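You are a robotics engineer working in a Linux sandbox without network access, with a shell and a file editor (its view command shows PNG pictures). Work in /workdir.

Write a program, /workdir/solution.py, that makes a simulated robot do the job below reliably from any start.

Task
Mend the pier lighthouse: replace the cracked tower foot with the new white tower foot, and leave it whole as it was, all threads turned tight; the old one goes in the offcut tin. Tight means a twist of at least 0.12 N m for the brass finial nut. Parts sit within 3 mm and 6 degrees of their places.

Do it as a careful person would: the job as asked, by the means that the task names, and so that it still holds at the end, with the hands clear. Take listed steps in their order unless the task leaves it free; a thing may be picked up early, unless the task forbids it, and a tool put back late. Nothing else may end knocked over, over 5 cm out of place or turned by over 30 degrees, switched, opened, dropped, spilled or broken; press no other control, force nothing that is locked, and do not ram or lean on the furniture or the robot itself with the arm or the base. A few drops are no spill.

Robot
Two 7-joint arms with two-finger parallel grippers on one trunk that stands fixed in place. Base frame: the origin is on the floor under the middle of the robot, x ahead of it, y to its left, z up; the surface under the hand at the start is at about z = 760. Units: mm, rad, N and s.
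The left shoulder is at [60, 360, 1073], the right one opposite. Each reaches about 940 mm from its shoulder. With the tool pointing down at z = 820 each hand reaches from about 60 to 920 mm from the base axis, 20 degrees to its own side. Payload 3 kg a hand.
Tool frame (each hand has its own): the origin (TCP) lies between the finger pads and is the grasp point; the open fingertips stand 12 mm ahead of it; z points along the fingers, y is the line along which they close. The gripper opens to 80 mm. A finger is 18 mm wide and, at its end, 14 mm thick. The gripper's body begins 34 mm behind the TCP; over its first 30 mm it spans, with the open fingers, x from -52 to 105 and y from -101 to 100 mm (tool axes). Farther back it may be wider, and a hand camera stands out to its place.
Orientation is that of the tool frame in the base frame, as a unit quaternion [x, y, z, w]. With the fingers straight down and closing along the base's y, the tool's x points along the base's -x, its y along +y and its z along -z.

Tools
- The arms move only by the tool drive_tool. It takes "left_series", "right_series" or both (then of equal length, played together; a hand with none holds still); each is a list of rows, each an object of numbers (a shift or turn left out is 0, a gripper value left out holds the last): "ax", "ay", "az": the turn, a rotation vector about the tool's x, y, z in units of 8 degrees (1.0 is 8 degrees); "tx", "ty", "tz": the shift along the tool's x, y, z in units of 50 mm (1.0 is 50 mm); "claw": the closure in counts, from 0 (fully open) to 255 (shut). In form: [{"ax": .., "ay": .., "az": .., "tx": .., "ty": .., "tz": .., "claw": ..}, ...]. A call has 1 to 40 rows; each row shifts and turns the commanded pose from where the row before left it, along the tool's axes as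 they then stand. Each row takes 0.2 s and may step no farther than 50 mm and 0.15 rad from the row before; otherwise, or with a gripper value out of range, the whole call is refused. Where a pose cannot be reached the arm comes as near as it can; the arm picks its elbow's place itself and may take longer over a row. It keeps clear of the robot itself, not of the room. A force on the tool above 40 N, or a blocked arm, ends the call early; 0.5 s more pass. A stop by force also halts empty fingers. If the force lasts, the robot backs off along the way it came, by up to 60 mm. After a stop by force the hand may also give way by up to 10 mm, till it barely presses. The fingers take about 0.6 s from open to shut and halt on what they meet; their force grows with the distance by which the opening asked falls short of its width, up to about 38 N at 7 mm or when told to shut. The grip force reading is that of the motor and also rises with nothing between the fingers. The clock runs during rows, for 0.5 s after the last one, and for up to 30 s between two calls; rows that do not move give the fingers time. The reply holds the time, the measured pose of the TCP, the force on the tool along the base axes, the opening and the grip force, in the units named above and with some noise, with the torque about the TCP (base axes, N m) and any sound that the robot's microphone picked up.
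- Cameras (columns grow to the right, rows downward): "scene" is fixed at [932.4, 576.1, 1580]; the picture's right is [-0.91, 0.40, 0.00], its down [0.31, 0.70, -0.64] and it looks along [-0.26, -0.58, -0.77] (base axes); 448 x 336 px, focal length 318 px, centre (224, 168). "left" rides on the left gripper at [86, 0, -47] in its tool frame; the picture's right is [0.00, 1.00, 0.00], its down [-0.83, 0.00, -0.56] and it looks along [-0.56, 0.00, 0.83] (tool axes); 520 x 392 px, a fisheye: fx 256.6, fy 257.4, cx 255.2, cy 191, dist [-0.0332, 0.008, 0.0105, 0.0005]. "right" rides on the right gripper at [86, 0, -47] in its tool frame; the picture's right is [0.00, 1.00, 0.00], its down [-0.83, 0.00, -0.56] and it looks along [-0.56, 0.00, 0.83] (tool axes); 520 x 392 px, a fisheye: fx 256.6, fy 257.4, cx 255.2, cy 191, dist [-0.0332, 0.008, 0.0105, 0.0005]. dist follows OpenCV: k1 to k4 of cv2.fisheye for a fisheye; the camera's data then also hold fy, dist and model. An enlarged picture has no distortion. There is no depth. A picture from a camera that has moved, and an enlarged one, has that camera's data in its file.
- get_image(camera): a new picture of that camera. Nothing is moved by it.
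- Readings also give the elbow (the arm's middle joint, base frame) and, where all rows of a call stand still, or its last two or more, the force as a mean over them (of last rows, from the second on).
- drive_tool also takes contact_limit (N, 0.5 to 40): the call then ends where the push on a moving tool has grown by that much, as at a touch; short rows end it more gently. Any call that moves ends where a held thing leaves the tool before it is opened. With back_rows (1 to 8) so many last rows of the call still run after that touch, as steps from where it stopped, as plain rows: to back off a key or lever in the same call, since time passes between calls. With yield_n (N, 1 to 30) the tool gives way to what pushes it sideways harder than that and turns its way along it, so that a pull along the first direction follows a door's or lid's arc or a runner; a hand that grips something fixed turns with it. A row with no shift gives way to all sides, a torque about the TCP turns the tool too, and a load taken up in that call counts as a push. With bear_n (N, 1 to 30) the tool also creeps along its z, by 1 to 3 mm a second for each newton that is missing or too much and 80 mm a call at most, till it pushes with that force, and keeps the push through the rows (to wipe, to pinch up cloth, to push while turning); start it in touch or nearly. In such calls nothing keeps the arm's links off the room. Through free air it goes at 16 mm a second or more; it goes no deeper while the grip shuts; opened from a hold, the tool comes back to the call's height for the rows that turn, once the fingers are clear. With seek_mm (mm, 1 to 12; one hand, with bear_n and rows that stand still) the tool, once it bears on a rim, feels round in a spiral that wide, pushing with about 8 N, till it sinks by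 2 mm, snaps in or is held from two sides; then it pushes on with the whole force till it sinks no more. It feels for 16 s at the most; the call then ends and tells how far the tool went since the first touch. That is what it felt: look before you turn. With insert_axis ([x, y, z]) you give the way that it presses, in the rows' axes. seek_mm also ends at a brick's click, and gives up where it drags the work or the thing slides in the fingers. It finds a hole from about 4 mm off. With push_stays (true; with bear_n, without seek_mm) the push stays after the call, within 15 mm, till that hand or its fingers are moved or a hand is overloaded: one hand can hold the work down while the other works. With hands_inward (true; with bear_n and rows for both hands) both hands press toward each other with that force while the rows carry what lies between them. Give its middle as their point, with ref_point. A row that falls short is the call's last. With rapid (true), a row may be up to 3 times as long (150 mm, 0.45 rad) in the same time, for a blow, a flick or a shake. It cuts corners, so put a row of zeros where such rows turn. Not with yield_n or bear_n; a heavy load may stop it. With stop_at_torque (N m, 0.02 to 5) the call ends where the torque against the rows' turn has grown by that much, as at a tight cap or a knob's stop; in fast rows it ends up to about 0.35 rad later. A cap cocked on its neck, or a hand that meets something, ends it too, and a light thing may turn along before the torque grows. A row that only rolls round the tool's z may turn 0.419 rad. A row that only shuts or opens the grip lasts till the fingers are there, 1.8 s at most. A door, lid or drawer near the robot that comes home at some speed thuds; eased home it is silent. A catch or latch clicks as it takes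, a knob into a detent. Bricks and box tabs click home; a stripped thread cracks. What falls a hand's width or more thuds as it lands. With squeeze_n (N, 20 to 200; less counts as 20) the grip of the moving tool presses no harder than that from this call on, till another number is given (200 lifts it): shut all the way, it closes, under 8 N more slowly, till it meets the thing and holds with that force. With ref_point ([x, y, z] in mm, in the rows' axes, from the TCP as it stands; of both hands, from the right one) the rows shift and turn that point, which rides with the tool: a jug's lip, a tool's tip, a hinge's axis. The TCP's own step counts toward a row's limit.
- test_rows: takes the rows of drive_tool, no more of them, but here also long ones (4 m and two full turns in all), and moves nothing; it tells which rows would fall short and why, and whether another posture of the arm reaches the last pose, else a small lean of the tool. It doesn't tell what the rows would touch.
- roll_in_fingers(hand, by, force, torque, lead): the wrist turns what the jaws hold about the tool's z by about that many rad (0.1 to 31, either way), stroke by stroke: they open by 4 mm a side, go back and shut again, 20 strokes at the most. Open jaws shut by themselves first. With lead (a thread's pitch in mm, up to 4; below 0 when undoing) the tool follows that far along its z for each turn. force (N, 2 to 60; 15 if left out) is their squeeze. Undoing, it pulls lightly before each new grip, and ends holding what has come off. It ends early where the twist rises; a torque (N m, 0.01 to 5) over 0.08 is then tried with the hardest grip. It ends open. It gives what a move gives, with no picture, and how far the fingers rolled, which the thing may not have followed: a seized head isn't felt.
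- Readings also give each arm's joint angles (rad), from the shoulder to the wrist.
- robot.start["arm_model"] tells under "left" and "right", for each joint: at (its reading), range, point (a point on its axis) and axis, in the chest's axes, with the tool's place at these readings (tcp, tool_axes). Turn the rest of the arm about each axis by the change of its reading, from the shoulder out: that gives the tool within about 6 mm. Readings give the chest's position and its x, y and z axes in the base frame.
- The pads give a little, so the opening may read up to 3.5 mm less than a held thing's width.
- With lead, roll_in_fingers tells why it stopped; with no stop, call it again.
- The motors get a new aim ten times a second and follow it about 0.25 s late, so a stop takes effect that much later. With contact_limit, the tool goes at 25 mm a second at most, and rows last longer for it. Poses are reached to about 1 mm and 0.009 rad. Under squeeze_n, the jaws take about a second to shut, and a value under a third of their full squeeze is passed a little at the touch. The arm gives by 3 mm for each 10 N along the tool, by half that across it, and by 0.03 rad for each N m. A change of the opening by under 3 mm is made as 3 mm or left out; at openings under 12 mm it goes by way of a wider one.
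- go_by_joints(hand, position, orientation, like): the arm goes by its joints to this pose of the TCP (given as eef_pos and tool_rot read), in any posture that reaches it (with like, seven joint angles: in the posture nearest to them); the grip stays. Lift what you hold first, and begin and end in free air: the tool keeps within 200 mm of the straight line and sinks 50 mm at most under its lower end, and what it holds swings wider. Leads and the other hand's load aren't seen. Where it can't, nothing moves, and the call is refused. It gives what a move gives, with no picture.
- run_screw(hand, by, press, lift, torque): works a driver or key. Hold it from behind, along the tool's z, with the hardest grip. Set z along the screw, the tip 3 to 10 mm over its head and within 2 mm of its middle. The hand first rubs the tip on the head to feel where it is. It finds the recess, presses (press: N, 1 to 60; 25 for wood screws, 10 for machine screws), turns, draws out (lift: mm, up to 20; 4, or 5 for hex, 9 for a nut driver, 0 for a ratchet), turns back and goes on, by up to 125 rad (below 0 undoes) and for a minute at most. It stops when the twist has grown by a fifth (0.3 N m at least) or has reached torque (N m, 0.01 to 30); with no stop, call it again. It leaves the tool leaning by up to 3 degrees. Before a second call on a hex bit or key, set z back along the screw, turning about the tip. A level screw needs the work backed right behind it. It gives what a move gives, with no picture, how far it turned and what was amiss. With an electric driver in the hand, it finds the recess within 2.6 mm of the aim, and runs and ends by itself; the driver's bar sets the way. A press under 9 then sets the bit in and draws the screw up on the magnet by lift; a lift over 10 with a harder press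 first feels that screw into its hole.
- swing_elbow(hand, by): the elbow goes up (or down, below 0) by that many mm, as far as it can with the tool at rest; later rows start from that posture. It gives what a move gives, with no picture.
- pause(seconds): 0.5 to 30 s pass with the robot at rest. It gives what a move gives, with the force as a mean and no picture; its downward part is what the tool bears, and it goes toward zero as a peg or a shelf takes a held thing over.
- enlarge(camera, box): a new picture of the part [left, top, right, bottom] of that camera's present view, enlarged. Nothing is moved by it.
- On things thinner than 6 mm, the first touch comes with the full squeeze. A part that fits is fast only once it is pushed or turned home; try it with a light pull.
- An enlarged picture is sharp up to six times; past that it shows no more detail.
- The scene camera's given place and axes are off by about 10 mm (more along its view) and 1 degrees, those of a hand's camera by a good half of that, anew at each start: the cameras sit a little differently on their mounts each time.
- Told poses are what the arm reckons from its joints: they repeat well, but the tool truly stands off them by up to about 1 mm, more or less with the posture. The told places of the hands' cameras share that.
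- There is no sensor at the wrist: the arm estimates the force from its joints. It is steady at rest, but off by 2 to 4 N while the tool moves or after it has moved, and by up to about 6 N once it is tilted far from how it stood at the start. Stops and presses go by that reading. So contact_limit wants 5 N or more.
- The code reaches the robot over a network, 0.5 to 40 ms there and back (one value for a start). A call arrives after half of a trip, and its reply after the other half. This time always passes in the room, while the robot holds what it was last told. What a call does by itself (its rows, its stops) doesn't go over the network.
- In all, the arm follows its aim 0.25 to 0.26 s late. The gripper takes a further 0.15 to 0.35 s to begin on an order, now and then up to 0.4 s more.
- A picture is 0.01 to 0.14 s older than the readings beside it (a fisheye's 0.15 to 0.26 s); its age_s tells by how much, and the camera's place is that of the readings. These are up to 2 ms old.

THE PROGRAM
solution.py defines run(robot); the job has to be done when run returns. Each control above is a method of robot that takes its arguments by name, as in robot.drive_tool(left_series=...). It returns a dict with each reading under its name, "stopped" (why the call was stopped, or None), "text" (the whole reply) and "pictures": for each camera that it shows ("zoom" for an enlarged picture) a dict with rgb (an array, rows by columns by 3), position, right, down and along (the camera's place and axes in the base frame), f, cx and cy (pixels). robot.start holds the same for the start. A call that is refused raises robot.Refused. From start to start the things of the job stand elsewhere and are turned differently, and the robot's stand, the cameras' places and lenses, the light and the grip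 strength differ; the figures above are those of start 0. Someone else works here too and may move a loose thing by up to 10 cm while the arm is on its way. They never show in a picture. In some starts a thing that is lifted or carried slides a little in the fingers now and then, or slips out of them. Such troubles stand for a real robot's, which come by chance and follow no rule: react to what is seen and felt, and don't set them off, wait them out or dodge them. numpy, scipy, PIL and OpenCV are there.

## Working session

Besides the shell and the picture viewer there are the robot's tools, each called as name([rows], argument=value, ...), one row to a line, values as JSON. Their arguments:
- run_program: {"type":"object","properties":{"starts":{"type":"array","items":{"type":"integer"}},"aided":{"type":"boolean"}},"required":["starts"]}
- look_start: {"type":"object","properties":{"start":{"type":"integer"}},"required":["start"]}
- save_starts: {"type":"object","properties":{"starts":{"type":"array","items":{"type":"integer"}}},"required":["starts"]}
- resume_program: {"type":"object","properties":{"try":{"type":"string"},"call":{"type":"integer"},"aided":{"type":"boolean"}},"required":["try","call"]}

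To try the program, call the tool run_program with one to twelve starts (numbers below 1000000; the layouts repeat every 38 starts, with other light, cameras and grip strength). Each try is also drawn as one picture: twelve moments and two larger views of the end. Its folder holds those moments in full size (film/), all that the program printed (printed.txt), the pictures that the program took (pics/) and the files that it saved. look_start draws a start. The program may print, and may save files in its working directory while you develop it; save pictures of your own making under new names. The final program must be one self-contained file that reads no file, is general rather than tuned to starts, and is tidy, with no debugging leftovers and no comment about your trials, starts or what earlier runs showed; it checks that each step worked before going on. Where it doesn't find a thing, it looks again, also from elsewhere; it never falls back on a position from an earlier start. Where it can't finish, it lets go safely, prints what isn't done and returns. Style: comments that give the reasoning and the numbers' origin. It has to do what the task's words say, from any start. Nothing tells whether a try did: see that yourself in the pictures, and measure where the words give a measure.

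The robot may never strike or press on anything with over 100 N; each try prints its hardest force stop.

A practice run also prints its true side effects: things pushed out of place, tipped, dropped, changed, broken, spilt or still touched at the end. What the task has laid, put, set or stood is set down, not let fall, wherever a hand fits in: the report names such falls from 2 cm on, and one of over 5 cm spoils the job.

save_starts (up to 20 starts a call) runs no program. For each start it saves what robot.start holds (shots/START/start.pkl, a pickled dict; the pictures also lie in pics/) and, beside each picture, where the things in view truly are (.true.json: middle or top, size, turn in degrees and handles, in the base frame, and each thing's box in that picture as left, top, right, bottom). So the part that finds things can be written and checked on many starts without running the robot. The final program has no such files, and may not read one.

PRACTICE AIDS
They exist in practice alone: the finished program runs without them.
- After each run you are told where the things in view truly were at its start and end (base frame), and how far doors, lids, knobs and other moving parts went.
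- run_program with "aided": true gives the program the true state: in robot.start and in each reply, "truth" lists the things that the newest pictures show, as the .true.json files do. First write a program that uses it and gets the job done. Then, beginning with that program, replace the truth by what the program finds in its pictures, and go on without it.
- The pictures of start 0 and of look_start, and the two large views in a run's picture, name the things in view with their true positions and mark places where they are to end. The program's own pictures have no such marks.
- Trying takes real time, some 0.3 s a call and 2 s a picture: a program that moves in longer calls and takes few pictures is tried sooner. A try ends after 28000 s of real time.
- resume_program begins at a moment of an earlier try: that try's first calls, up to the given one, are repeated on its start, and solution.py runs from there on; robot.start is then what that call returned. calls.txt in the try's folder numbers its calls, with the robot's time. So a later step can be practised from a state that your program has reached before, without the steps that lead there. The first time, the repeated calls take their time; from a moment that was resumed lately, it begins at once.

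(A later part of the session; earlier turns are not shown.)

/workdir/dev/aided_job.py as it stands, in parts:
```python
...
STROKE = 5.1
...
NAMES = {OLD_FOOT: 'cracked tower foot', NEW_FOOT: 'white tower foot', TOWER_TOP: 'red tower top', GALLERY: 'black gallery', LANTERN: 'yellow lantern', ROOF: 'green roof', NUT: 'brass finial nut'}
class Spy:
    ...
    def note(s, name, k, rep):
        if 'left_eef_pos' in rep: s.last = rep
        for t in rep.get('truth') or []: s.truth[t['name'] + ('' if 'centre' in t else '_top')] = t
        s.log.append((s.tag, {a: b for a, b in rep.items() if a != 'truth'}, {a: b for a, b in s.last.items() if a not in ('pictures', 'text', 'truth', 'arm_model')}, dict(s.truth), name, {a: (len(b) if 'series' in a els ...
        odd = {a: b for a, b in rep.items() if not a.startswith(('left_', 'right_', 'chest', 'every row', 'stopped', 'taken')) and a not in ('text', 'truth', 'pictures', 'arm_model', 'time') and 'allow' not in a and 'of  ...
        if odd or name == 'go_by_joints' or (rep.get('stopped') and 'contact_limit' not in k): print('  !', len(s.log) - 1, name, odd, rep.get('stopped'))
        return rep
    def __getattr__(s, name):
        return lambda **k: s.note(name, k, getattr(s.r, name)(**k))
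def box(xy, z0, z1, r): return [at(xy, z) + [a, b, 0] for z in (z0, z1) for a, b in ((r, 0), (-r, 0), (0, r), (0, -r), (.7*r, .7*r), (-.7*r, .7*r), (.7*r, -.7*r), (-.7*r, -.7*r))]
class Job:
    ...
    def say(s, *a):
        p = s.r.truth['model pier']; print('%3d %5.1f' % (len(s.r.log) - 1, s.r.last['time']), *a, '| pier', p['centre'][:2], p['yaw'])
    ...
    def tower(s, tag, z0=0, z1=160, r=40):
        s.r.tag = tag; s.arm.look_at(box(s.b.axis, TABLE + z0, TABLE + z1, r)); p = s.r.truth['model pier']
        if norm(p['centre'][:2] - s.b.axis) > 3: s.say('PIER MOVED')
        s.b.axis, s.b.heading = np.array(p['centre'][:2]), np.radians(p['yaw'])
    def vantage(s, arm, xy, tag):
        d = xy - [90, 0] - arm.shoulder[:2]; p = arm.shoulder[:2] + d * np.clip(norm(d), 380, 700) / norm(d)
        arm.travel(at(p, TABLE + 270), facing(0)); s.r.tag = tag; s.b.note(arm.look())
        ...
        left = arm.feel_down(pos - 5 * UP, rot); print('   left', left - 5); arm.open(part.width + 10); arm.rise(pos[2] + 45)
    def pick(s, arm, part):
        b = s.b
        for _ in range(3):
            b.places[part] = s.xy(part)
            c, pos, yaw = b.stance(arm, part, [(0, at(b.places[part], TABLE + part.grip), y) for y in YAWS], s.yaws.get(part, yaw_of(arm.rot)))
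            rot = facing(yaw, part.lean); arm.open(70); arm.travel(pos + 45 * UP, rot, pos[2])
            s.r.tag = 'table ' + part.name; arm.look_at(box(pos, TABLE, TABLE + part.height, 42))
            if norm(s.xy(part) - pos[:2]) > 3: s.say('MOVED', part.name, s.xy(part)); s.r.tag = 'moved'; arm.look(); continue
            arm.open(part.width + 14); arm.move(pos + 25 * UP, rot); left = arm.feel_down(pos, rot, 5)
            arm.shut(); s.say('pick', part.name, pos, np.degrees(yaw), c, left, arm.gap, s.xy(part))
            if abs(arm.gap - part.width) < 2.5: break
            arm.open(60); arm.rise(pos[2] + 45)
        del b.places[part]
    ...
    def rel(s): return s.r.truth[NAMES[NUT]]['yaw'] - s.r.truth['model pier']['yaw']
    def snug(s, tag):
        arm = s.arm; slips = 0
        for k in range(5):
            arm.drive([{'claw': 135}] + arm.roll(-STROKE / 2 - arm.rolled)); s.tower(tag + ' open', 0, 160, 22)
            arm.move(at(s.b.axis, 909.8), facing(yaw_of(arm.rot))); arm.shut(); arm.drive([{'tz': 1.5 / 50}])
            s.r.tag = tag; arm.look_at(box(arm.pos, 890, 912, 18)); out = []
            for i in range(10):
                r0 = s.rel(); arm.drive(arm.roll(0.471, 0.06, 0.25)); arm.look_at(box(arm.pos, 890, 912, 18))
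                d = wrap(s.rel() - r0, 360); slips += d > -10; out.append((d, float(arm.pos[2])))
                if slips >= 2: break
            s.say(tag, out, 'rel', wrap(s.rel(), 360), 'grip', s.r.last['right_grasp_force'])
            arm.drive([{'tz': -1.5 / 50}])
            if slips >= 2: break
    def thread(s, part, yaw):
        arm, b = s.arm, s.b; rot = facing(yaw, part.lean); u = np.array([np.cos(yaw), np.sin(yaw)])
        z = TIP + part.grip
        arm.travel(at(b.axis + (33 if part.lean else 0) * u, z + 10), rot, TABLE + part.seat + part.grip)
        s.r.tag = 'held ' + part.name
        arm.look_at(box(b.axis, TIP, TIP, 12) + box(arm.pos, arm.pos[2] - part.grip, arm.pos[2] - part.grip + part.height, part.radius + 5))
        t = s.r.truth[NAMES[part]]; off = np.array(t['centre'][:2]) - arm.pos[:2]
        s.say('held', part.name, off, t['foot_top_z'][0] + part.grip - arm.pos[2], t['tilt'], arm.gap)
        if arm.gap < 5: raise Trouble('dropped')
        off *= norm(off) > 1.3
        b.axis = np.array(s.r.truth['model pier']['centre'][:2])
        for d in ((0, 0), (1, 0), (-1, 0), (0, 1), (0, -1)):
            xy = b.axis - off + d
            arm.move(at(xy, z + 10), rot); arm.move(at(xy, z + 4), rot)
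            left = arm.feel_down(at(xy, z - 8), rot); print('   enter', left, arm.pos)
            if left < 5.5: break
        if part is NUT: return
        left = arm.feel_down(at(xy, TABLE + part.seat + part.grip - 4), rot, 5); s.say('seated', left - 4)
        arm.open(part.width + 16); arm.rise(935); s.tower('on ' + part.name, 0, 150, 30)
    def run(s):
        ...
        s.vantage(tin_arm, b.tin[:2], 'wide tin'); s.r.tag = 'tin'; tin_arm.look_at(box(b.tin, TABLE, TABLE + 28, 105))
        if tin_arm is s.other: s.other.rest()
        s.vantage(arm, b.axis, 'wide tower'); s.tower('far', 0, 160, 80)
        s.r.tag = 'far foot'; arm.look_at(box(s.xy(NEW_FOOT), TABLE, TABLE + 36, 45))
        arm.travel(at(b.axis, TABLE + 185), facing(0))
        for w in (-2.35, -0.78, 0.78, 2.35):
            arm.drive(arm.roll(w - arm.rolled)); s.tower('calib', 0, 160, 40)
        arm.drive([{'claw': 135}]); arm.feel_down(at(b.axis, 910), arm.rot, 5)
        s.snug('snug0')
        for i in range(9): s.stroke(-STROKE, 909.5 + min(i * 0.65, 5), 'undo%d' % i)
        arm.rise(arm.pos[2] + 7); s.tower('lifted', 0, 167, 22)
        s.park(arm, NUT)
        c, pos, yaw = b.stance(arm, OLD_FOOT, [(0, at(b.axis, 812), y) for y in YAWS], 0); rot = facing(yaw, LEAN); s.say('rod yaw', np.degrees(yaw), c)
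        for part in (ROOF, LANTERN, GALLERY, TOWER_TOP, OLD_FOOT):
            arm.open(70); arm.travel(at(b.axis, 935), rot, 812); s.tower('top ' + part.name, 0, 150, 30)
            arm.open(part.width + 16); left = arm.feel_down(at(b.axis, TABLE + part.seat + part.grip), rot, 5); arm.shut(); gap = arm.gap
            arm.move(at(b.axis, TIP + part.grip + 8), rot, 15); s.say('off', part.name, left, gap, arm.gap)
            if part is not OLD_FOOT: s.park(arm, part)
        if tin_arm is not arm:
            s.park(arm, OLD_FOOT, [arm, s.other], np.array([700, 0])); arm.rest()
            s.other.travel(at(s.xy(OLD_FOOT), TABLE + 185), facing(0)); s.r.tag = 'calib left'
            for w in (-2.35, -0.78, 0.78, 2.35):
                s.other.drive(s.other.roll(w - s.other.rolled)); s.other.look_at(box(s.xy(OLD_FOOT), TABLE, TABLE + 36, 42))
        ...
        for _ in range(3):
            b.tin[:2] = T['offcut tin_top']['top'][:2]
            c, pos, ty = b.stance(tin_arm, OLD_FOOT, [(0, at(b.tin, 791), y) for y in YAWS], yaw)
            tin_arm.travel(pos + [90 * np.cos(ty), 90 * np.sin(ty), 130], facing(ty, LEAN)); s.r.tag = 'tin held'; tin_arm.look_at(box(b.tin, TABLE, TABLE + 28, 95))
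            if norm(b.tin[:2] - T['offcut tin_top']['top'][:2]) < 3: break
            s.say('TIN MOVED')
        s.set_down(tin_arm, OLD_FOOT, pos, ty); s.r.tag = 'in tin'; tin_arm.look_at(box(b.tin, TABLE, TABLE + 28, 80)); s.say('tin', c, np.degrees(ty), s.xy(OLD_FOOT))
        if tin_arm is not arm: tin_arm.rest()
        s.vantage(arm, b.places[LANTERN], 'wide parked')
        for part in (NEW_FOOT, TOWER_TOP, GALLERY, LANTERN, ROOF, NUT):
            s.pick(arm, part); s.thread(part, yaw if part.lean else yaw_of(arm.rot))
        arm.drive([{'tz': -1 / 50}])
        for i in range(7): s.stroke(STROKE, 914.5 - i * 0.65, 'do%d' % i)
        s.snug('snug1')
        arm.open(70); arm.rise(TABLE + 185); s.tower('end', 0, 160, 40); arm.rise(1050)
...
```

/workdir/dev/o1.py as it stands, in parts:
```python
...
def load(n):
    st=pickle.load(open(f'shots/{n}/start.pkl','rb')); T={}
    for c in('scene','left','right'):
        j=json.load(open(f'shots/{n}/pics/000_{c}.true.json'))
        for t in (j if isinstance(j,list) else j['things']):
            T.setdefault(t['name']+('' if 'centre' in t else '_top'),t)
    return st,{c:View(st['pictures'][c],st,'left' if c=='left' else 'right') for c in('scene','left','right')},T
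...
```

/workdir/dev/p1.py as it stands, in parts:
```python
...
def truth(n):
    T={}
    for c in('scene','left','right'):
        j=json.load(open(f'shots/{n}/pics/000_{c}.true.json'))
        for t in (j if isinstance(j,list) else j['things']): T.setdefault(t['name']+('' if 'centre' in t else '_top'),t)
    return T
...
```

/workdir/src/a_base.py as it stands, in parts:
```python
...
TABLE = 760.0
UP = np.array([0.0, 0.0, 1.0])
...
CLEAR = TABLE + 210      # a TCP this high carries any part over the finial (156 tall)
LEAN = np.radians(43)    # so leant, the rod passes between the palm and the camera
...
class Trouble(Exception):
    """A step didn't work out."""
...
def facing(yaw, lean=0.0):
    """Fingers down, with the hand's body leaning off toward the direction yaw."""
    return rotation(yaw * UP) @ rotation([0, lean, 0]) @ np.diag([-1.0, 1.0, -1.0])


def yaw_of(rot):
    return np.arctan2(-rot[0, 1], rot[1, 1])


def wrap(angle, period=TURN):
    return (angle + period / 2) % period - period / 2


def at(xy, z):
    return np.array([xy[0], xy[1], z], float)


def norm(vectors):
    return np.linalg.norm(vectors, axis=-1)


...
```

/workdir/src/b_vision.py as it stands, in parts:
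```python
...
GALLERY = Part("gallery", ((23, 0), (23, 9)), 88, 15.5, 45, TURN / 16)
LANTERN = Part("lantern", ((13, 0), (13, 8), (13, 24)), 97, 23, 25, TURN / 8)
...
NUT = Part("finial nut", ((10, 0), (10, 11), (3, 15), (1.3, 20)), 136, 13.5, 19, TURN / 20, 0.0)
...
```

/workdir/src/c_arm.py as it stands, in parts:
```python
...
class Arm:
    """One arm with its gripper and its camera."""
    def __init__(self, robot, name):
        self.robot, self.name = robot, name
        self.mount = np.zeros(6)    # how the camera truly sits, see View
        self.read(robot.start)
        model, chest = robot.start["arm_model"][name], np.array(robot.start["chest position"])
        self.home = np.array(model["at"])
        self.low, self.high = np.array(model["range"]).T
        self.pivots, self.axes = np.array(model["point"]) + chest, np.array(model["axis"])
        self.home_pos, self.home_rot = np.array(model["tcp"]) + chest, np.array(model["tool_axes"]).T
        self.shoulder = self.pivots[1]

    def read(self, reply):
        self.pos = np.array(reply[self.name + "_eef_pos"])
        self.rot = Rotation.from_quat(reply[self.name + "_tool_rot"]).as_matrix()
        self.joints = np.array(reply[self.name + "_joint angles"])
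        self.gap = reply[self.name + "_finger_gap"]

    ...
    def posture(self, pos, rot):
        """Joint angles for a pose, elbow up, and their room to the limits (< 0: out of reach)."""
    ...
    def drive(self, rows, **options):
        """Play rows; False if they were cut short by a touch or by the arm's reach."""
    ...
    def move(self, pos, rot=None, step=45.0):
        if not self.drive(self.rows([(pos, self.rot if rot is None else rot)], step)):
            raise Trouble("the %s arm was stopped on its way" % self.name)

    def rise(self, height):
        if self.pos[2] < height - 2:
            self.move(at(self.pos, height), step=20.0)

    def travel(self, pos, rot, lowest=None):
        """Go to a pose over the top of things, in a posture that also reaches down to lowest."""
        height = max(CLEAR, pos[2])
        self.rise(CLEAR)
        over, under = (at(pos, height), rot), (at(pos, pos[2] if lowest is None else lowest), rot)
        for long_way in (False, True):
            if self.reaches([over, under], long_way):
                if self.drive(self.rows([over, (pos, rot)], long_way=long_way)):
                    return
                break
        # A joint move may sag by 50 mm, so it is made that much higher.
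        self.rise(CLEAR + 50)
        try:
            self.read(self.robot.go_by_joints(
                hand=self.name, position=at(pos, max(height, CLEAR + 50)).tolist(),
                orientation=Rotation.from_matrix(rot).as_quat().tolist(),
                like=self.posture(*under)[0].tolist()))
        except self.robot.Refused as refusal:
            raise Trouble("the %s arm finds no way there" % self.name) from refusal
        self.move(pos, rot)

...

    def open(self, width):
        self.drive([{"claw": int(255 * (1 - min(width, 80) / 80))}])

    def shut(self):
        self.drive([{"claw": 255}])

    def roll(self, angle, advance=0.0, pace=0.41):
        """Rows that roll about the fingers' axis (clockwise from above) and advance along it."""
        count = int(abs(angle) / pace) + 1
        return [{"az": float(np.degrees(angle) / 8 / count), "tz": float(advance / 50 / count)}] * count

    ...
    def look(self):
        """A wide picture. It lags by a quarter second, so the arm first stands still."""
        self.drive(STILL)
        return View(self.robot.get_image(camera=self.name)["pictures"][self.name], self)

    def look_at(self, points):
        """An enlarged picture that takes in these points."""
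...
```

```bash
cd /workdir && for s in 0 6 22; do echo "=== $s"; grep -v '^$' runs/014_start$s/printed.txt | cut -c1-230; done; ls runs/014_start6 | head
```

```text
=== 0
 56  44.1 snug0 [(-27.0, 909.1), (-13.0, 908.8), (-6.0, 908.5), (0.0, 908.1)] rel -46.0 grip 37.5 | pier [761.0, -169.0] 121.0
 63  55.1 undo0 [-0.3 -1.1  0.3] [ 760.1 -169.1  910.4] 19.0 [896.0, 916.0] rel -118.0 | pier [761.0, -169.0] 121.0
 69  65.0 undo1 [-0.4   0.3   0.25] [ 761.4 -169.5  911.1] 18.6 [897.0, 917.0] rel 173.0 | pier [762.0, -169.0] 122.0
 75  74.8 undo2 [ 0.2 -0.1  0.5] [ 761.8 -169.1  912.2] 19.0 [898.0, 918.0] rel 105.0 | pier [762.0, -169.0] 122.0
 81  84.6 undo3 [-0.6  -0.7  -0.05] [ 762.  -169.2  911.9] 18.6 [898.0, 918.0] rel 38.0 | pier [762.0, -169.0] 122.0
 87  94.4 undo4 [ 0.3 -0.8 -0.2] [ 761.5 -170.2  912.5] 19.0 [899.0, 919.0] rel -31.0 | pier [762.0, -170.0] 123.0
 93 105.8 undo5 [ 0.9   0.2  -0.45] [ 761.2 -170.5  913. ] 18.6 [900.0, 920.0] rel -98.0 | pier [762.0, -171.0] 123.0
 99 115.5 undo6 [ 0.2 -0.2  0.4] [ 761.9 -170.3  914.7] 19.0 [900.0, 921.0] rel -166.0 | pier [762.0, -170.0] 123.0
105 125.5 undo7 [ 0.3   0.2  -0.35] [ 761.8 -170.8  914.2] 18.6 [901.0, 921.0] rel 127.0 | pier [762.0, -171.0] 123.0
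111 135.4 undo8 [-0.3  0.  -0.8] [ 761.7 -171.   913.9] 19.0 [901.0, 921.0] rel 58.0 | pier [762.0, -171.0] 124.0
   left -0.10000000000002274
121 146.2 parked finial nut [ 740.  -300.   773.5] 195.0 0.7249288303235751 [ 740. -301.] | pier [762.0, -171.0] 124.0
121 146.2 rod yaw 90.0 0.542710204896797 | pier [762.0, -171.0] 124.0
131 161.2 off roof 0.10000000000002274 32.7 32.7 | pier [762.0, -171.0] 124.0
   left 0.10000000000002274
138 171.1 parked roof [ 680.  -400.   775.5] 90.0 0.9731094304817791 [ 680. -400.] | pier [762.0, -171.0] 124.0
148 183.3 off lantern 0.7000000000000455 24.7 24.7 | pier [762.0, -171.0] 124.0
   left -0.7999999999999545
155 193.0 parked lantern [780. -40. 783.] 135.0 1.5679370664841488 [779. -41.] | pier [762.0, -171.0] 124.0
165 206.8 off gallery 1.0 44.5 44.5 | pier [762.0, -171.0] 124.0
   left -0.2999999999999545
172 217.1 parked gallery [ 640.  -480.   775.5] 29.999999999999996 1.93758916339602 [ 640. -480.] | pier [762.0, -171.0] 124.0
182 232.7 off red tower top 0.0 33.4 33.4 | pier [762.0, -171.0] 124.0
  ! 184 test_rows {'right hand would fall short': 'row 2, 3, 4, 5, 6, 7, 8, 9, 10, 11 (row 2: the arm is stretched; short by 15.0 mm and 0.297 rad; another posture of the arm reaches the last pose)'} None
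  ! 185 test_rows {'right hand would fall short': 'row 10, 11, 12, 13, 14, 15 (row 10: joint 2, 7 at its end (1 is at the shoulder); short by 3.0 mm and 0.07 rad; another posture of the arm reaches the last pose)'} None
bove exception was the direct cause of the following exception:
Traceback (most recent call last):
  File "solution.py", line 595, in run
    try: Job(r).run()
         ~~~~~~~~~~^^
  File "solution.py", line 571, in run
    if part is not OLD_FOOT: s.park(arm, part)
                             ~~~~~~^^^^^^^^^^^
  File "solution.py", line 489, in park
    s.set_down(arm, part, pos, yaw); b.places[part] = pos[:2]; s.yaws[part] = yaw; s.say('parked', part.name, pos, np.degrees(yaw), c, s.xy(part))
    ~~~~~~~~~~^^^^^^^^^^^^^^^^^^^^^
  File "solution.py", line 491, in set_down
    rot = facing(yaw, part.lean); arm.travel(pos + 10 * UP, rot, pos[2])
                                  ~~~~~~~~~~^^^^^^^^^^^^^^^^^^^^^^^^^^^^
  File "solution.py", line 324, in travel
    raise Trouble("the %s arm finds no way there" % self.name) from refusal
<run_path>.Trouble: the right arm finds no way there
=== 6
 54  43.1 snug0 [(-19.0, 910.0), (-11.0, 909.6), (-7.0, 909.1), (0.0, 908.9)] rel -37.0 grip 34.4 | pier [699.0, -74.0] -107.0
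 61  54.3 undo0 [0.6 0.  0. ] [699.2 -74.1 909.6] 19.1 [896.0, 916.0] rel -109.0 | pier [700.0, -74.0] -104.0
 67  64.2 undo1 [-0.1  -0.7  -0.55] [699.  -74.6 910.3] 18.7 [897.0, 917.0] rel -177.0 | pier [700.0, -74.0] -104.0
 73  74.3 undo2 [ 0.4 -0.2 -0.8] [700.9 -75.1 911.5] 19.1 [898.0, 918.0] rel 112.0 | pier [702.0, -75.0] -102.0
 79  84.4 undo3 [-1.   -0.1   0.15] [700.9 -74.9 912.1] 18.7 [898.0, 918.0] rel 43.0 | pier [701.0, -75.0] -102.0
 85  94.3 undo4 [-0.4  0.1  0.4] [700.9 -74.7 913. ] 19.1 [899.0, 919.0] rel -27.0 | pier [701.0, -75.0] -101.0
 91 104.2 undo5 [0.8  0.5  0.25] [702.2 -76.5 913.5] 18.7 [900.0, 920.0] rel -98.0 | pier [703.0, -76.0] -99.0
 94 108.7 PIER MOVED | pier [704.0, -76.0] -99.0
 97 114.1 undo6 [ 0.2 -0.5  0. ] [704.3 -77.  913.9] 19.1 [900.0, 920.0] rel -168.0 | pier [705.0, -76.0] -98.0
103 124.1 undo7 [ 0.1  -0.2  -0.25] [705.1 -75.7 914.2] 19.1 [901.0, 921.0] rel 123.0 | pier [705.0, -76.0] -98.0
109 134.0 undo8 [-0.7  0.1  0.1] [704.7 -75.7 914.7] 19.1 [901.0, 921.0] rel 55.0 | pier [705.0, -76.0] -98.0
   left 0.7999999999999545
119 144.7 parked finial nut [580.  -40.  773.5] 224.99999999999997 0.6329394763818098 [581. -40.] | pier [705.0, -76.0] -98.0
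119 144.7 rod yaw 90.0 0.5167732670485035 | pier [705.0, -76.0] -98.0
129 159.0 off roof 0.5 32.8 32.8 | pier [705.0, -76.0] -98.0
   left 0.10000000000002274
136 168.4 parked roof [ 540.  -120.   775.5] 90.0 0.695164257877637 [ 541. -121.] | pier [705.0, -76.0] -98.0
146 180.8 off lantern 0.10000000000002274 25.0 25.0 | pier [705.0, -76.0] -98.0
   left 0.6000000000000227
153 190.0 parked lantern [520.   0. 783.] 90.0 0.8011121063591506 [520.   0.] | pier [705.0, -76.0] -98.0
163 204.0 off gallery -0.2999999999999545 44.9 44.9 | pier [705.0, -76.0] -98.0
   left 2.8999999999999773
170 213.5 parked gallery [ 760.  -260.   775.5] 135.0 1.003092548617006 [ 760. -260.] | pier [705.0, -76.0] -98.0
180 229.0 off red tower top -0.20000000000004547 33.5 33.5 | pier [705.0, -76.0] -98.0
   left 0.20000000000004547
187 238.1 parked red tower top [480. -80. 784.] 105.0 0.9802610832600949 [480. -81.] | pier [705.0, -76.0] -98.0
197 255.0 off cracked foot 0.5 40.2 40.2 | pier [705.0, -77.0] -98.0
   left 11.299999999999955
210 267.6 tin 0.5836397041247029 180.0 [ 701. -561.] | pier [705.0, -77.0] -98.0
  ! 212 test_rows {'right hand would fall short': 'row 3, 4, 5, 6, 7, 8, 9, 10, 11, 12 (row 3: joint 5, 6 at its end (1 is at the shoulder); short by 28.0 mm and 0.157 rad; another posture of the arm reaches the last pose)'} None
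  ! 213 test_rows {'right hand would fall short': 'row 2, 3, 4, 5, 6, 7, 8, 9, 10, 11, 12 (row 2: joint 5, 6 at its end (1 is at the shoulder); short by 26.0 mm and 0.14 rad; another posture of the arm reaches the last pose)'} Non
  ! 215 go_by_joints {} None
  ! 220 test_rows {'right hand would fall short': 'row 9, 10, 11, 12 (row 9: joint 7 at its end (1 is at the shoulder); short by 15.0 mm and 0.192 rad; another posture of the arm reaches the last pose)'} None
228 290.1 pick new foot [653.  57. 790.] 195.0 0.8645379819371978 -0.20000000000004547 40.2 [653.  56.] | pier [705.0, -77.0] -98.0
233 297.1 held new foot [ 0.4 -0.5] 0.2999999999999545 0 40.2 | pier [705.0, -77.0] -98.0
   enter 0.20000000000004547 [705.1 -77.2 927.2]
238 308.2 seated -0.2999999999999545 | pier [705.0, -77.0] -98.0
252 322.3 pick red tower top [480. -81. 784.] 90.0 0.20955535443277507 -0.2999999999999545 33.5 [481. -81.] | pier [705.0, -77.0] -98.0
257 327.9 held red tower top [0.6 0.9] 0.10000000000002274 1 33.5 | pier [705.0, -77.0] -98.0
   enter 1.2000000000000455 [705.2 -77.3 922.2]
262 337.3 seated -0.39999999999997726 | pier [705.0, -77.0] -98.0
276 352.3 pick gallery [ 760.  -260.   775.5] 135.0 0.0 -0.6000000000000227 44.5 [ 760. -260.] | pier [705.0, -77.0] -98.0
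281 357.9 held gallery [-0.4  0.9] 0.2999999999999545 0 44.5 | pier [705.0, -77.0] -98.0
   enter -0.6000000000000227 [705.3 -77.  911.9]
286 365.6 seated -0.7000000000000455 | pier [705.0, -77.0] -98.0
300 378.9 pick lantern [520.   0. 783.] 90.0 0.0 0.39999999999997726 25.0 [521.   0.] | pier [705.0, -77.0] -98.0
305 384.8 held lantern [ 0.1 -0.4] 0.0 0 25.0 | pier [705.0, -77.0] -98.0
   enter 0.5 [705.3 -76.5 920.5]
310 390.9 seated 38.89999999999998 | pier [705.0, -77.0] -98.0
324 404.1 pick roof [ 541.  -121.   775.5] 90.0 0.0480209768862202 0.39999999999997726 32.8 [ 541. -121.] | pier [705.0, -77.0] -98.0
329 409.4 held roof [-0.1  0. ] -0.7000000000000455 0 32.8 | pier [705.0, -77.0] -98.0
   enter -0.10000000000002274 [705.  -76.6 912.4]
334 416.0 seated 0.20000000000004547 | pier [705.0, -77.0] -98.0
348 431.4 pick finial nut [581.  -40.  773.5] 224.99999999999997 0.051057068442630506 -0.10000000000002274 19.1 [581. -41.] | pier [705.0, -77.0] -98.0
353 436.0 held finial nut [ 0.2 -0.4] -0.7000000000000455 0 18.7 | pier [705.0, -77.0] -98.0
   enter 4.5 [704.9 -77.1 915. ]
364 449.6 do0 [-0.3  0.   0.4] [704.7 -77.1 914. ] 18.7 [900.0, 920.0] rel 109.0 | pier [705.0, -77.0] -98.0
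370 460.9 do1 [ 0.1   0.   -0.15] [705.3 -78.1 912.7] 18.7 [899.0, 919.0] rel 177.0 | pier [705.0, -78.0] -98.0
376 471.9 do2 [-0.7 -0.5 -0.3] [705.2 -79.  912.4] 19.1 [899.0, 919.0] rel -113.0 | pier [706.0, -78.0] -100.0
382 481.9 do3 [ 0.5  -0.2   0.55] [707.  -77.9 912.2] 18.7 [898.0, 918.0] rel -47.0 | pier [708.0, -79.0] -98.0
388 492.7 do4 [-0.1  0.2 -0.1] [707.9 -79.3 910.8] 19.1 [897.0, 917.0] rel 20.0 | pier [708.0, -79.0] -98.0
394 504.1 do5 [-0.3  -0.1  -0.25] [707.5 -79.4 910.2] 18.7 [897.0, 917.0] rel 88.0 | pier [708.0, -79.0] -98.0
400 515.5 do6 [-0.5  0.1 -0.4] [708.1 -79.  909.5] 19.1 [896.0, 916.0] rel 155.0 | pier [708.0, -79.0] -98.0
432 537.6 snug1 [(-28.0, 909.5), (-27.0, 909.4), (-27.0, 909.3), (-27.0, 909.2), (-27.0, 909.3), (-10.0, 908.8), (1.0, 908.6), (-1.0, 908.4)] rel 10.0 grip 33.4 | pier [708.0, -79.0] -148.0
=== 22
 54  44.1 snug0 [(-27.0, 909.8), (-17.0, 909.8), (0.0, 909.3), (-1.0, 908.9)] rel -45.0 grip 37.4 | pier [541.0, -105.0] -58.0
 61  55.1 undo0 [ 0.3 -0.3  0.2] [ 541.  -105.1  910. ] 18.9 [896.0, 917.0] rel -137.0 | pier [541.0, -106.0] -55.0
 67  65.3 undo1 [-0.2   0.4  -0.35] [ 541.1 -104.7  910.5] 19.0 [897.0, 917.0] rel 155.0 | pier [541.0, -105.0] -55.0
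 73  75.2 undo2 [-0.4  0.3 -0.7] [ 542.1 -104.   910.9] 18.9 [898.0, 918.0] rel 85.0 | pier [542.0, -104.0] -53.0
 79  85.1 undo3 [-0.9   0.2  -0.05] [ 542.2 -103.4  911.9] 19.0 [898.0, 918.0] rel 16.0 | pier [542.0, -104.0] -53.0
 85  95.1 undo4 [-0.1  0.1  0.4] [ 542.  -103.7  913. ] 18.9 [899.0, 919.0] rel -52.0 | pier [542.0, -104.0] -53.0
 91 105.0 undo5 [-0.2   0.6  -0.45] [ 542.2 -103.1  912.9] 19.0 [900.0, 920.0] rel -120.0 | pier [542.0, -104.0] -53.0
 97 114.9 undo6 [-0.4  0.1 -0.7] [ 542.6 -102.6  913.7] 18.9 [900.0, 920.0] rel 171.0 | pier [542.0, -103.0] -52.0
103 124.9 undo7 [-0.9   0.3  -0.75] [ 542.9 -102.4  914.2] 18.9 [901.0, 921.0] rel 102.0 | pier [543.0, -103.0] -52.0
109 134.8 undo8 [-0.4  0.1 -0.2] [ 542.7 -102.6  914.3] 18.9 [901.0, 921.0] rel 35.0 | pier [543.0, -103.0] -52.0
   left 0.20000000000004547
119 145.8 parked finial nut [ 400.  -100.   773.5] 239.99999999999997 0.8690027186668701 [ 401. -100.] | pier [543.0, -103.0] -52.0
119 145.8 rod yaw 0.0 0.0 | pier [543.0, -103.0] -52.0
  ! 122 test_rows {'right hand would fall short': 'row 4, 5, 6, 7, 8, 9, 10 (row 4: joint 2, 7 at its end (1 is at the shoulder); short by 16.0 mm and 0.227 rad; another posture of the arm reaches the last pose)'} None
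130 163.2 off roof 0.2999999999999545 32.8 32.8 | pier [543.0, -103.0] -52.0
   left 0.10000000000002274
137 172.7 parked roof [ 660.  -160.   775.5] 344.99999999999994 0.6032532895464631 [ 660. -160.] | pier [543.0, -103.0] -52.0
147 184.9 off lantern -0.5 25.1 25.1 | pier [543.0, -103.0] -52.0
   left -0.2999999999999545
154 194.2 parked lantern [ 420. -220.  783.] 0.0 0.6809295814292524 [ 419. -220.] | pier [543.0, -103.0] -52.0
165 209.2 off gallery 0.8999999999999773 44.8 44.8 | pier [543.0, -103.0] -52.0
   left 0.8999999999999773
172 219.4 parked gallery [400.  -20.  775.5] 29.999999999999996 0.8218168424530422 [399. -21.] | pier [543.0, -103.0] -52.0
183 235.4 off red tower top 0.20000000000004547 33.6 33.6 | pier [543.0, -103.0] -52.0
   left -0.39999999999997726
190 244.9 parked red tower top [ 460. -280.  784.] 0.0 0.782314921184517 [ 460. -280.] | pier [543.0, -103.0] -52.0
200 261.8 off cracked foot 0.7999999999999545 40.0 40.0 | pier [543.0, -103.0] -52.0
  ! 202 test_rows {'right hand would fall short': 'row 4, 5, 6 (row 4: joint 1 at its end (1 is at the shoulder); short by 55.0 mm and 0.0 rad; no clear posture reaches the last pose from here)'} None
  ! 203 test_rows {'right hand would fall short': 'row 4, 5, 6 (row 4: joint 1 at its end (1 is at the shoulder); short by 55.0 mm and 0.0 rad; no clear posture reaches the last pose from here)'} None
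~~~~~~~~~~~~~~^^^^^
           ~~~~~~~~~~~~^^
Refused: it found no way there; nothing moved
The above exception was the direct cause of the following exception:
Traceback (most recent call last):
  File "solution.py", line 595, in run
    try: Job(r).run()
         ~~~~~~~~~~^^
  File "solution.py", line 581, in run
    tin_arm.travel(pos + [90 * np.cos(ty), 90 * np.sin(ty), 130], facing(ty, LEAN)); s.r.tag = 'tin held'; tin_arm.look_at(box(b.tin, TABLE, TABLE + 28, 95))
    ~~~~~~~~~~~~~~^^^^^^^^^^^^^^^^^^^^^^^^^^^^^^^^^^^^^^^^^^^^^^^^^^^^^^^^^^^^^^^^^
  File "solution.py", line 324, in travel
    raise Trouble("the %s arm finds no way there" % self.name) from refusal
<run_path>.Trouble: the right arm finds no way there
calls.txt
film
film.png
log.pkl
pics
printed.txt
solution.py
```

```bash
cd /workdir && cat > dev/calls.py <<'E'
import pickle,sys,numpy as np
np.set_printoptions(precision=1,suppress=True,linewidth=200)
L=pickle.load(open(sys.argv[1]+'/log.pkl','rb'))
h=sys.argv[4] if len(sys.argv)>4 else 'right'
for i in range(int(sys.argv[2]),min(int(sys.argv[3])+1,len(L))):
    tag,rep,last,T,name,args=L[i]
    print(i,name,{k:v for k,v in args.items() if k not in('orientation','like')},last['time'],np.array(last[h+'_eef_pos']),'F',np.array(last[h+'_ft_force']),'gap',last[h+'_finger_gap'],(rep.get('stopped') or '')[:90], rep.get('sound',''))
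E
python3 dev/calls.py runs/014_start6 203 210; python3 dev/calls.py runs/014_start6 306 313; python3 dev/calls.py runs/014_start6 165 169;  python3 dev/calls.py runs/014_start0 182 190; grep -l roll_in_fingers runs/*/calls.txt; python3 - <<'E'
import json,glob,collections
H=collections.defaultdict(list)
for f in glob.glob('/workdir/shots/*/pics/*scene.true.json'):
    d=json.load(open(f))
    L=d if isinstance(d,list) else d.get('things',d)
    for t in L:
        if 'foot_top_z' in t: H[t['name']].append(t['foot_top_z'][1]-760)
print(sorted([(max(v),k,len(v)) for k,v in H.items()],reverse=True)[:25])
E
```

```text
203 drive_tool {'right_series': 3} 261.5 [ 609.9 -560.6  970.1] F [-0.4 -0.5 -2.2] gap 37.8  
204 test_rows {'right_series': 3} 261.5 [ 609.9 -560.6  970.1] F [-0.4 -0.5 -2.2] gap 37.8  
205 drive_tool {'right_series': 7} 263.5 [ 700.6 -559.5  802.3] F [-1.6 -0.6  3.7] gap 37.8  
206 drive_tool {'right_series': 9, 'contact_limit': 5} 264.6 [ 699.9 -559.1  802.3] F [-0.2 -0.6 -0.4] gap 37.8 stopped in row 3 (right hand): the force on the tool changed by as much as was asked; the  
207 drive_tool {'right_series': 1} 265.7 [ 699.9 -560.2  802.4] F [-1.  -1.  -0.9] gap 50.7  
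208 drive_tool {'right_series': 2} 266.8 [ 699.3 -559.8  836.2] F [-1.3 -1.4 -1.1] gap 50.7  
209 drive_tool {'right_series': 1} 267.6 [ 699.3 -559.9  836.1] F [-1.2 -1.8 -1.2] gap 50.7  
210 enlarge {'camera': 'right', 'box': [123, 129, 386, 392]} 267.6 [ 699.3 -559.9  836.1] F [-1.2 -1.8 -1.2] gap 50.7  
306 drive_tool {'right_series': 1} 385.9 [704.7 -77.  937.6] F [-0.7 -1.9  2.9] gap 25.0  
307 drive_tool {'right_series': 1} 386.6 [704.5 -76.6 931.5] F [-0.8 -1.5  3.5] gap 25.0  
308 drive_tool {'right_series': 7, 'contact_limit': 5} 388.5 [705.3 -76.5 920.5] F [-0.5 -1.2  1.6] gap 25.0  
309 drive_tool {'right_series': 10, 'contact_limit': 5} 389.7 [705.5 -76.5 918.4] F [ 0.7 -0.4  1.9] gap 25.0 stopped in row 3 (right hand): the force on the tool changed by as much as was asked; the  
310 drive_tool {'right_series': 10, 'contact_limit': 5} 390.9 [705.1 -76.7 918.9] F [ 0.5 -0.6  0.5] gap 25.0 stopped in row 3 (right hand): the force on the tool changed by as much as was asked; the  
311 drive_tool {'right_series': 1} 392.0 [704.2 -78.1 918.3] F [ 0.  -2.3  2. ] gap 41.0  
312 drive_tool {'right_series': 1} 392.7 [704.4 -78.4 934.9] F [-1.1 -1.   0.2] gap 41.0  
313 drive_tool {'right_series': 1} 393.5 [704.4 -78.4 934.9] F [-1.1 -1.   0.5] gap 41.0  
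165 test_rows {'right_series': 5} 205.4 [704.3 -76.5 969.6] F [-0.4 -1.4  0.5] gap 44.9  
166 drive_tool {'right_series': 11} 208.2 [ 760.1 -258.4  785.9] F [ 0.3 -1.1 -1.5] gap 44.5  
167 drive_tool {'right_series': 9, 'contact_limit': 5} 210.0 [ 760.  -260.9  778.5] F [-1.5 -1.4  0.4] gap 44.5 stopped in row 6 (right hand): the force on the tool changed by as much as was asked; the  
168 drive_tool {'right_series': 5, 'contact_limit': 5} 211.2 [ 759.9 -260.   778.4] F [-0.5 -1.1  1. ] gap 44.5 stopped in row 4 (right hand): the force on the tool changed by as much as was asked; the  
169 drive_tool {'right_series': 1} 212.4 [ 759.8 -260.   778.4] F [-0.6 -1.1  0.9] gap 55.8  
182 drive_tool {'right_series': 7} 232.7 [ 761.7 -171.   936.7] F [-1.2  0.1 -1.3] gap 33.4  
183 drive_tool {'right_series': 2} 233.9 [ 761.8 -171.2  970.3] F [-0.7  0.8 -2.8] gap 33.4  
184 test_rows {'right_series': 11} 233.9 [ 761.8 -171.2  970.3] F [-0.7  0.8 -2.8] gap 33.4  
185 test_rows {'right_series': 15} 233.9 [ 761.8 -171.2  970.3] F [-0.7  0.8 -2.8] gap 33.4  
186 drive_tool {'right_series': 3} 235.1 [ 761.9 -171.1 1019.6] F [ 1.9  1.3 -3.4] gap 33.4  
runs/005_start2/calls.txt
runs/012_start7/calls.txt
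[(168.0, 'model aircraft carrier', 3), (156.0, 'brass finial nut', 40), (145.0, 'model pier', 40), (136.0, 'green roof', 40), (121.0, 'yellow lantern', 40), (116.0, 'model submarine', 1), (103.0, 'black gallery', 40), (88.0, 'red tower top', 40), (58.0, 'cracked tower foot', 40), (38.0, 'aircraft sprue', 2), (36.0, 'white tower foot', 40), (33.0, 'tiny wide-winged bomber', 3), (32.0, 'ship nameplate', 3), (32.0, 'dusting brush', 23), (31.0, 'tiny swept-wing attack jet', 3), (31.0, 'tiny mid-size delta jet', 3), (30.0, 'wooden display base', 1), (28.0, 'offcut tin', 20), (24.0, 'cork sanding block', 35), (20.0, 'tug hull', 16), (19.0, 'destroyer hull', 31), (18.0, 'frigate hull', 33), (14.0, 'tiny radar housing', 1), (13.0, 'tiny wide delta jet', 3), (9.0, 'tiny jet', 32)]
```

```bash
cd /workdir && python3 - <<'E'
import re
p='src/c_arm.py'; s=open(p).read()
a=s.index('    def travel('); b=s.index('    def open(')
s=s[:a]+'''    def follow(self, poses, then=()):
        """Go through the poses, turning whichever way round lets the arm also reach those to come."""
        for long_way in (False, True):
            rows = self.rows([*poses, *then], 120.0, long_way, pace=0.3)
            if "every row is in reach" in self.robot.test_rows(**{self.name + "_series": rows})["text"]:
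                return self.drive(self.rows(poses, long_way=long_way))
        return False

    def unwind(self, pos, rot, like):
        """Change the posture by a joint move. It may sag by 50 mm, so it is made that much higher."""
        self.follow([(at(self.pos, max(self.pos[2], CLEAR + 50)), self.rot)])
        try:
            self.read(self.robot.go_by_joints(
                hand=self.name, position=at(pos, max(pos[2], CLEAR + 50)).tolist(),
                orientation=Rotation.from_matrix(rot).as_quat().tolist(), like=like.tolist()))
        except self.robot.Refused:
            return False
        return True

    def travel(self, pos, rot, work=None):
        """Go to a pose over the top of things, in a posture that also reaches the place of work."""
        self.rise(CLEAR)
        work = pos if work is None else work
        way, then = [(at(pos, max(CLEAR, pos[2])), rot), (pos, rot)], [(work, rot)]
        if self.follow(way, then):
            return True
        # Upright, at half the reach and with the last joint mid-range, the hand can turn every way.
        bearing = np.arctan2(*(pos + self.pos - 2 * self.shoulder)[1::-1])
        hub = at(self.shoulder + 520 * towards(bearing), CLEAR + 50), facing(bearing + self.easy_yaw)
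        if (self.follow([hub]) or self.unwind(*hub, self.posture(*hub)[0])) and self.follow(way, then):
            return True
        like = self.posture(work, rot)[0]
        return any(self.unwind(via, rot, like) and self.follow(way, then) for via in (pos, hub[0]))

    def feel_down(self, pos, rot, step=2.0):
        """Sink to pos or onto what is in the way; returns by how much it stays above pos."""
        touch = np.inf
        # Joint friction shifts the force reading by up to 8 N, so a touch is more, and is felt twice.
        while not self.drive(self.rows([(pos, rot)], step), contact_limit=9) and touch - self.pos[2] > 1:
            touch = self.pos[2]
            self.move(self.pos + 2 * UP, rot)
        return self.pos[2] - pos[2]

'''+s[b:]
s=s.replace('''        self.shoulder = self.pivots[1]
''','''        self.shoulder = self.pivots[1]
        self.easy_yaw = yaw_of(self.rot) + self.rolled - np.arctan2(*(self.pos - self.shoulder)[1::-1])
''')
open(p,'w').write(s)
p='src/a_base.py'; s=open(p).read()
s=s.replace('''def wrap(angle''','''def towards(yaw):
    return np.array([np.cos(yaw), np.sin(yaw), 0.0])


def wrap(angle''')
open(p,'w').write(s)

p='dev/aided_job.py'; s=open(p).read()
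s=s.replace('''        return lambda **k: s.note(name, k, getattr(s.r, name)(**k))''','''        def f(**k):
            try: return s.note(name, k, getattr(s.r, name)(**k))
            except s.Refused as e: print('  ! refused', name, e, k.get('position')); raise
        return f''')
s=s.replace('''        for t in rep.get('truth') or []: s.truth''','''        for t in rep.get('truth') or []:
            n = t['name'] + ('' if 'centre' in t else '_top'); o = s.truth.get(n); c = np.array(t.get('centre') or t['top'])
            if o and norm(c - (o.get('centre') or o['top'])) > 6 and min(norm(c - s.last[h + '_eef_pos']) for h in ('left', 'right')) > 25: print('  ** JUMP', len(s.log), s.tag, n, o.get('centre') or o['top'], c, o.get('yaw'), t.get('yaw'), t.get('tilt'), 'tcp', s.last['right_eef_pos'])
        for t in rep.get('truth') or []: s.truth''')
s=s.replace("print('  !', len(s.log) - 1, name, odd, rep.get('stopped'))","print('  !', len(s.log) - 1, name, str(odd)[-150:], rep.get('stopped'))")
s=s.replace("rot = facing(yaw, part.lean); arm.travel(pos + 10 * UP, rot, pos[2])","rot = facing(yaw, part.lean); assert arm.travel(pos + 10 * UP, rot, pos), ('no way', pos, yaw); s.inhand(arm, part)")
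s=s.replace("arm.open(70); arm.travel(pos + 45 * UP, rot, pos[2])","arm.open(70); assert arm.travel(pos + 45 * UP, rot, pos), ('no way', pos, yaw)")
s=s.replace("arm.travel(at(b.axis + (33 if part.lean else 0) * u, z + 10), rot, TABLE + part.seat + part.grip)","assert arm.travel(at(b.axis + (33 if part.lean else 0) * u, z + 10), rot, at(b.axis, TABLE + part.seat + part.grip)), 'no way to rod'")
s=s.replace("arm.open(70); arm.travel(at(b.axis, 935), rot, 812);","arm.open(70); assert arm.travel(at(b.axis, 935), rot, at(b.axis, 812)), 'no way to rod';")
s=s.replace("tin_arm.travel(pos + [90 * np.cos(ty), 90 * np.sin(ty), 130], facing(ty, LEAN))","assert tin_arm.travel(pos + [33 * np.cos(ty), 33 * np.sin(ty), 130], facing(ty, LEAN), pos), 'no way to tin'")
s=s.replace("        s.snug('snug0')\n","")
s=s.replace("    def pick(s, arm, part):",'''    def inhand(s, arm, part):
        t = s.r.truth[NAMES[part]]; d = np.r_[np.array(t['centre'][:2]) - arm.pos[:2], t['foot_top_z'][0] + part.grip - arm.pos[2]]
        if norm(d) > 2 or t['tilt'] > 1: print('  ** SLID', len(s.r.log) - 1, part.name, d @ arm.rot, t['tilt'], arm.gap)
        if arm.gap < 5:
            s.r.tag = 'dropped'; arm.rise(CLEAR); arm.look(); s.r.get_image(camera='scene'); print(s.r.truth[NAMES[part]]); raise Trouble('dropped')
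    def pick(s, arm, part):''')
s=s.replace("        if arm.gap < 5: raise Trouble('dropped')\n","        s.inhand(arm, part)\n")
a=s.index('    def snug('); b=s.index('    def thread(')
s=s[:a]+'''    def snug(s, tag):
        arm = s.arm; slips = 0; y0 = s.r.truth['model pier']['yaw']
        for k in range(3):
            arm.drive([{'claw': 135}] + arm.roll(-STROKE / 2 - arm.rolled)); s.tower(tag + ' open', 0, 160, 22)
            arm.move(at(s.b.axis, 910), facing(yaw_of(arm.rot))); arm.shut(); arm.drive([{'tz': 2.2 / 50}]); out = []
            for i in range(18):
                r0 = s.rel(); arm.drive(arm.roll(0.28, 0.035)); s.tower(tag, 0, 160, 22)
                d = wrap(s.rel() - r0, 360); slips += d > -6; dy = wrap(s.r.truth['model pier']['yaw'] - y0, 360); out.append((int(d), int(dy), float(arm.pos[2])))
                if slips >= 8 or dy < -4: break
            s.say(tag, out[-12:], 'rel', wrap(s.rel(), 360), 'grip', s.r.last['right_grasp_force'])
            arm.drive([{'claw': 135}])
            if slips >= 8 or dy < -4: break
'''+s[b:]
s=s.replace("        s.vantage(arm, b.places[LANTERN], 'wide parked')\n","        s.vantage(arm, b.places[LANTERN], 'wide parked'); s.r.tag = 'search'; arm.look_at(box(b.places[NUT], TABLE, TABLE + 20, 140)); arm.look_at(box(b.places[GALLERY], TABLE, TABLE + 20, 140))\n")
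open(p,'w').write(s)
E
cat src/a_base.py src/b_vision.py src/c_arm.py src/d_plan.py dev/aided_job.py > solution.py; python3 - <<'E'
import pickle,sys
sys.path.insert(0,'/workdir')
import solution as S, numpy as np
class R: pass
r=R(); r.start=pickle.load(open('/workdir/shots/0/start.pkl','rb'))
for h in ('left','right'):
    a=S.Arm(r,h); print(h,a.easy_yaw,a.rolled,(a.low+a.high)/2)
    for b in (-0.6,0,0.6):
        print(a.posture(S.at(a.shoulder+520*S.towards(b),1020),S.facing(b+a.easy_yaw)))
E
```

```text
left -0.7959512663914481 -1.0784 [ 0.    0.    0.    1.57  0.    1.27 -0.79]
(array([ 0.31, -0.02,  0.28,  2.24,  0.01,  0.93, -0.8 ]), np.float64(0.8009165950593258))
(array([ 0.01, -0.02, -0.01,  2.24, -0.  ,  0.93, -0.8 ]), np.float64(0.8008904431560651))
(array([-0.29, -0.02, -0.31,  2.24, -0.01,  0.93, -0.79]), np.float64(0.8008674948927945))
right 0.7779601999502106 0.8714000000000001 [ 0.    0.    0.    1.57  0.    1.27 -0.79]
(array([-0.45, -0.02, -0.15,  2.24, -0.  ,  0.93, -0.77]), np.float64(0.8007903195936779))
(array([-0.09, -0.02,  0.09,  2.24,  0.  ,  0.93, -0.78]), np.float64(0.8008232146597671))
(array([ 0.17, -0.03,  0.43,  2.24,  0.01,  0.93, -0.79]), np.float64(0.8008679774867788))
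```

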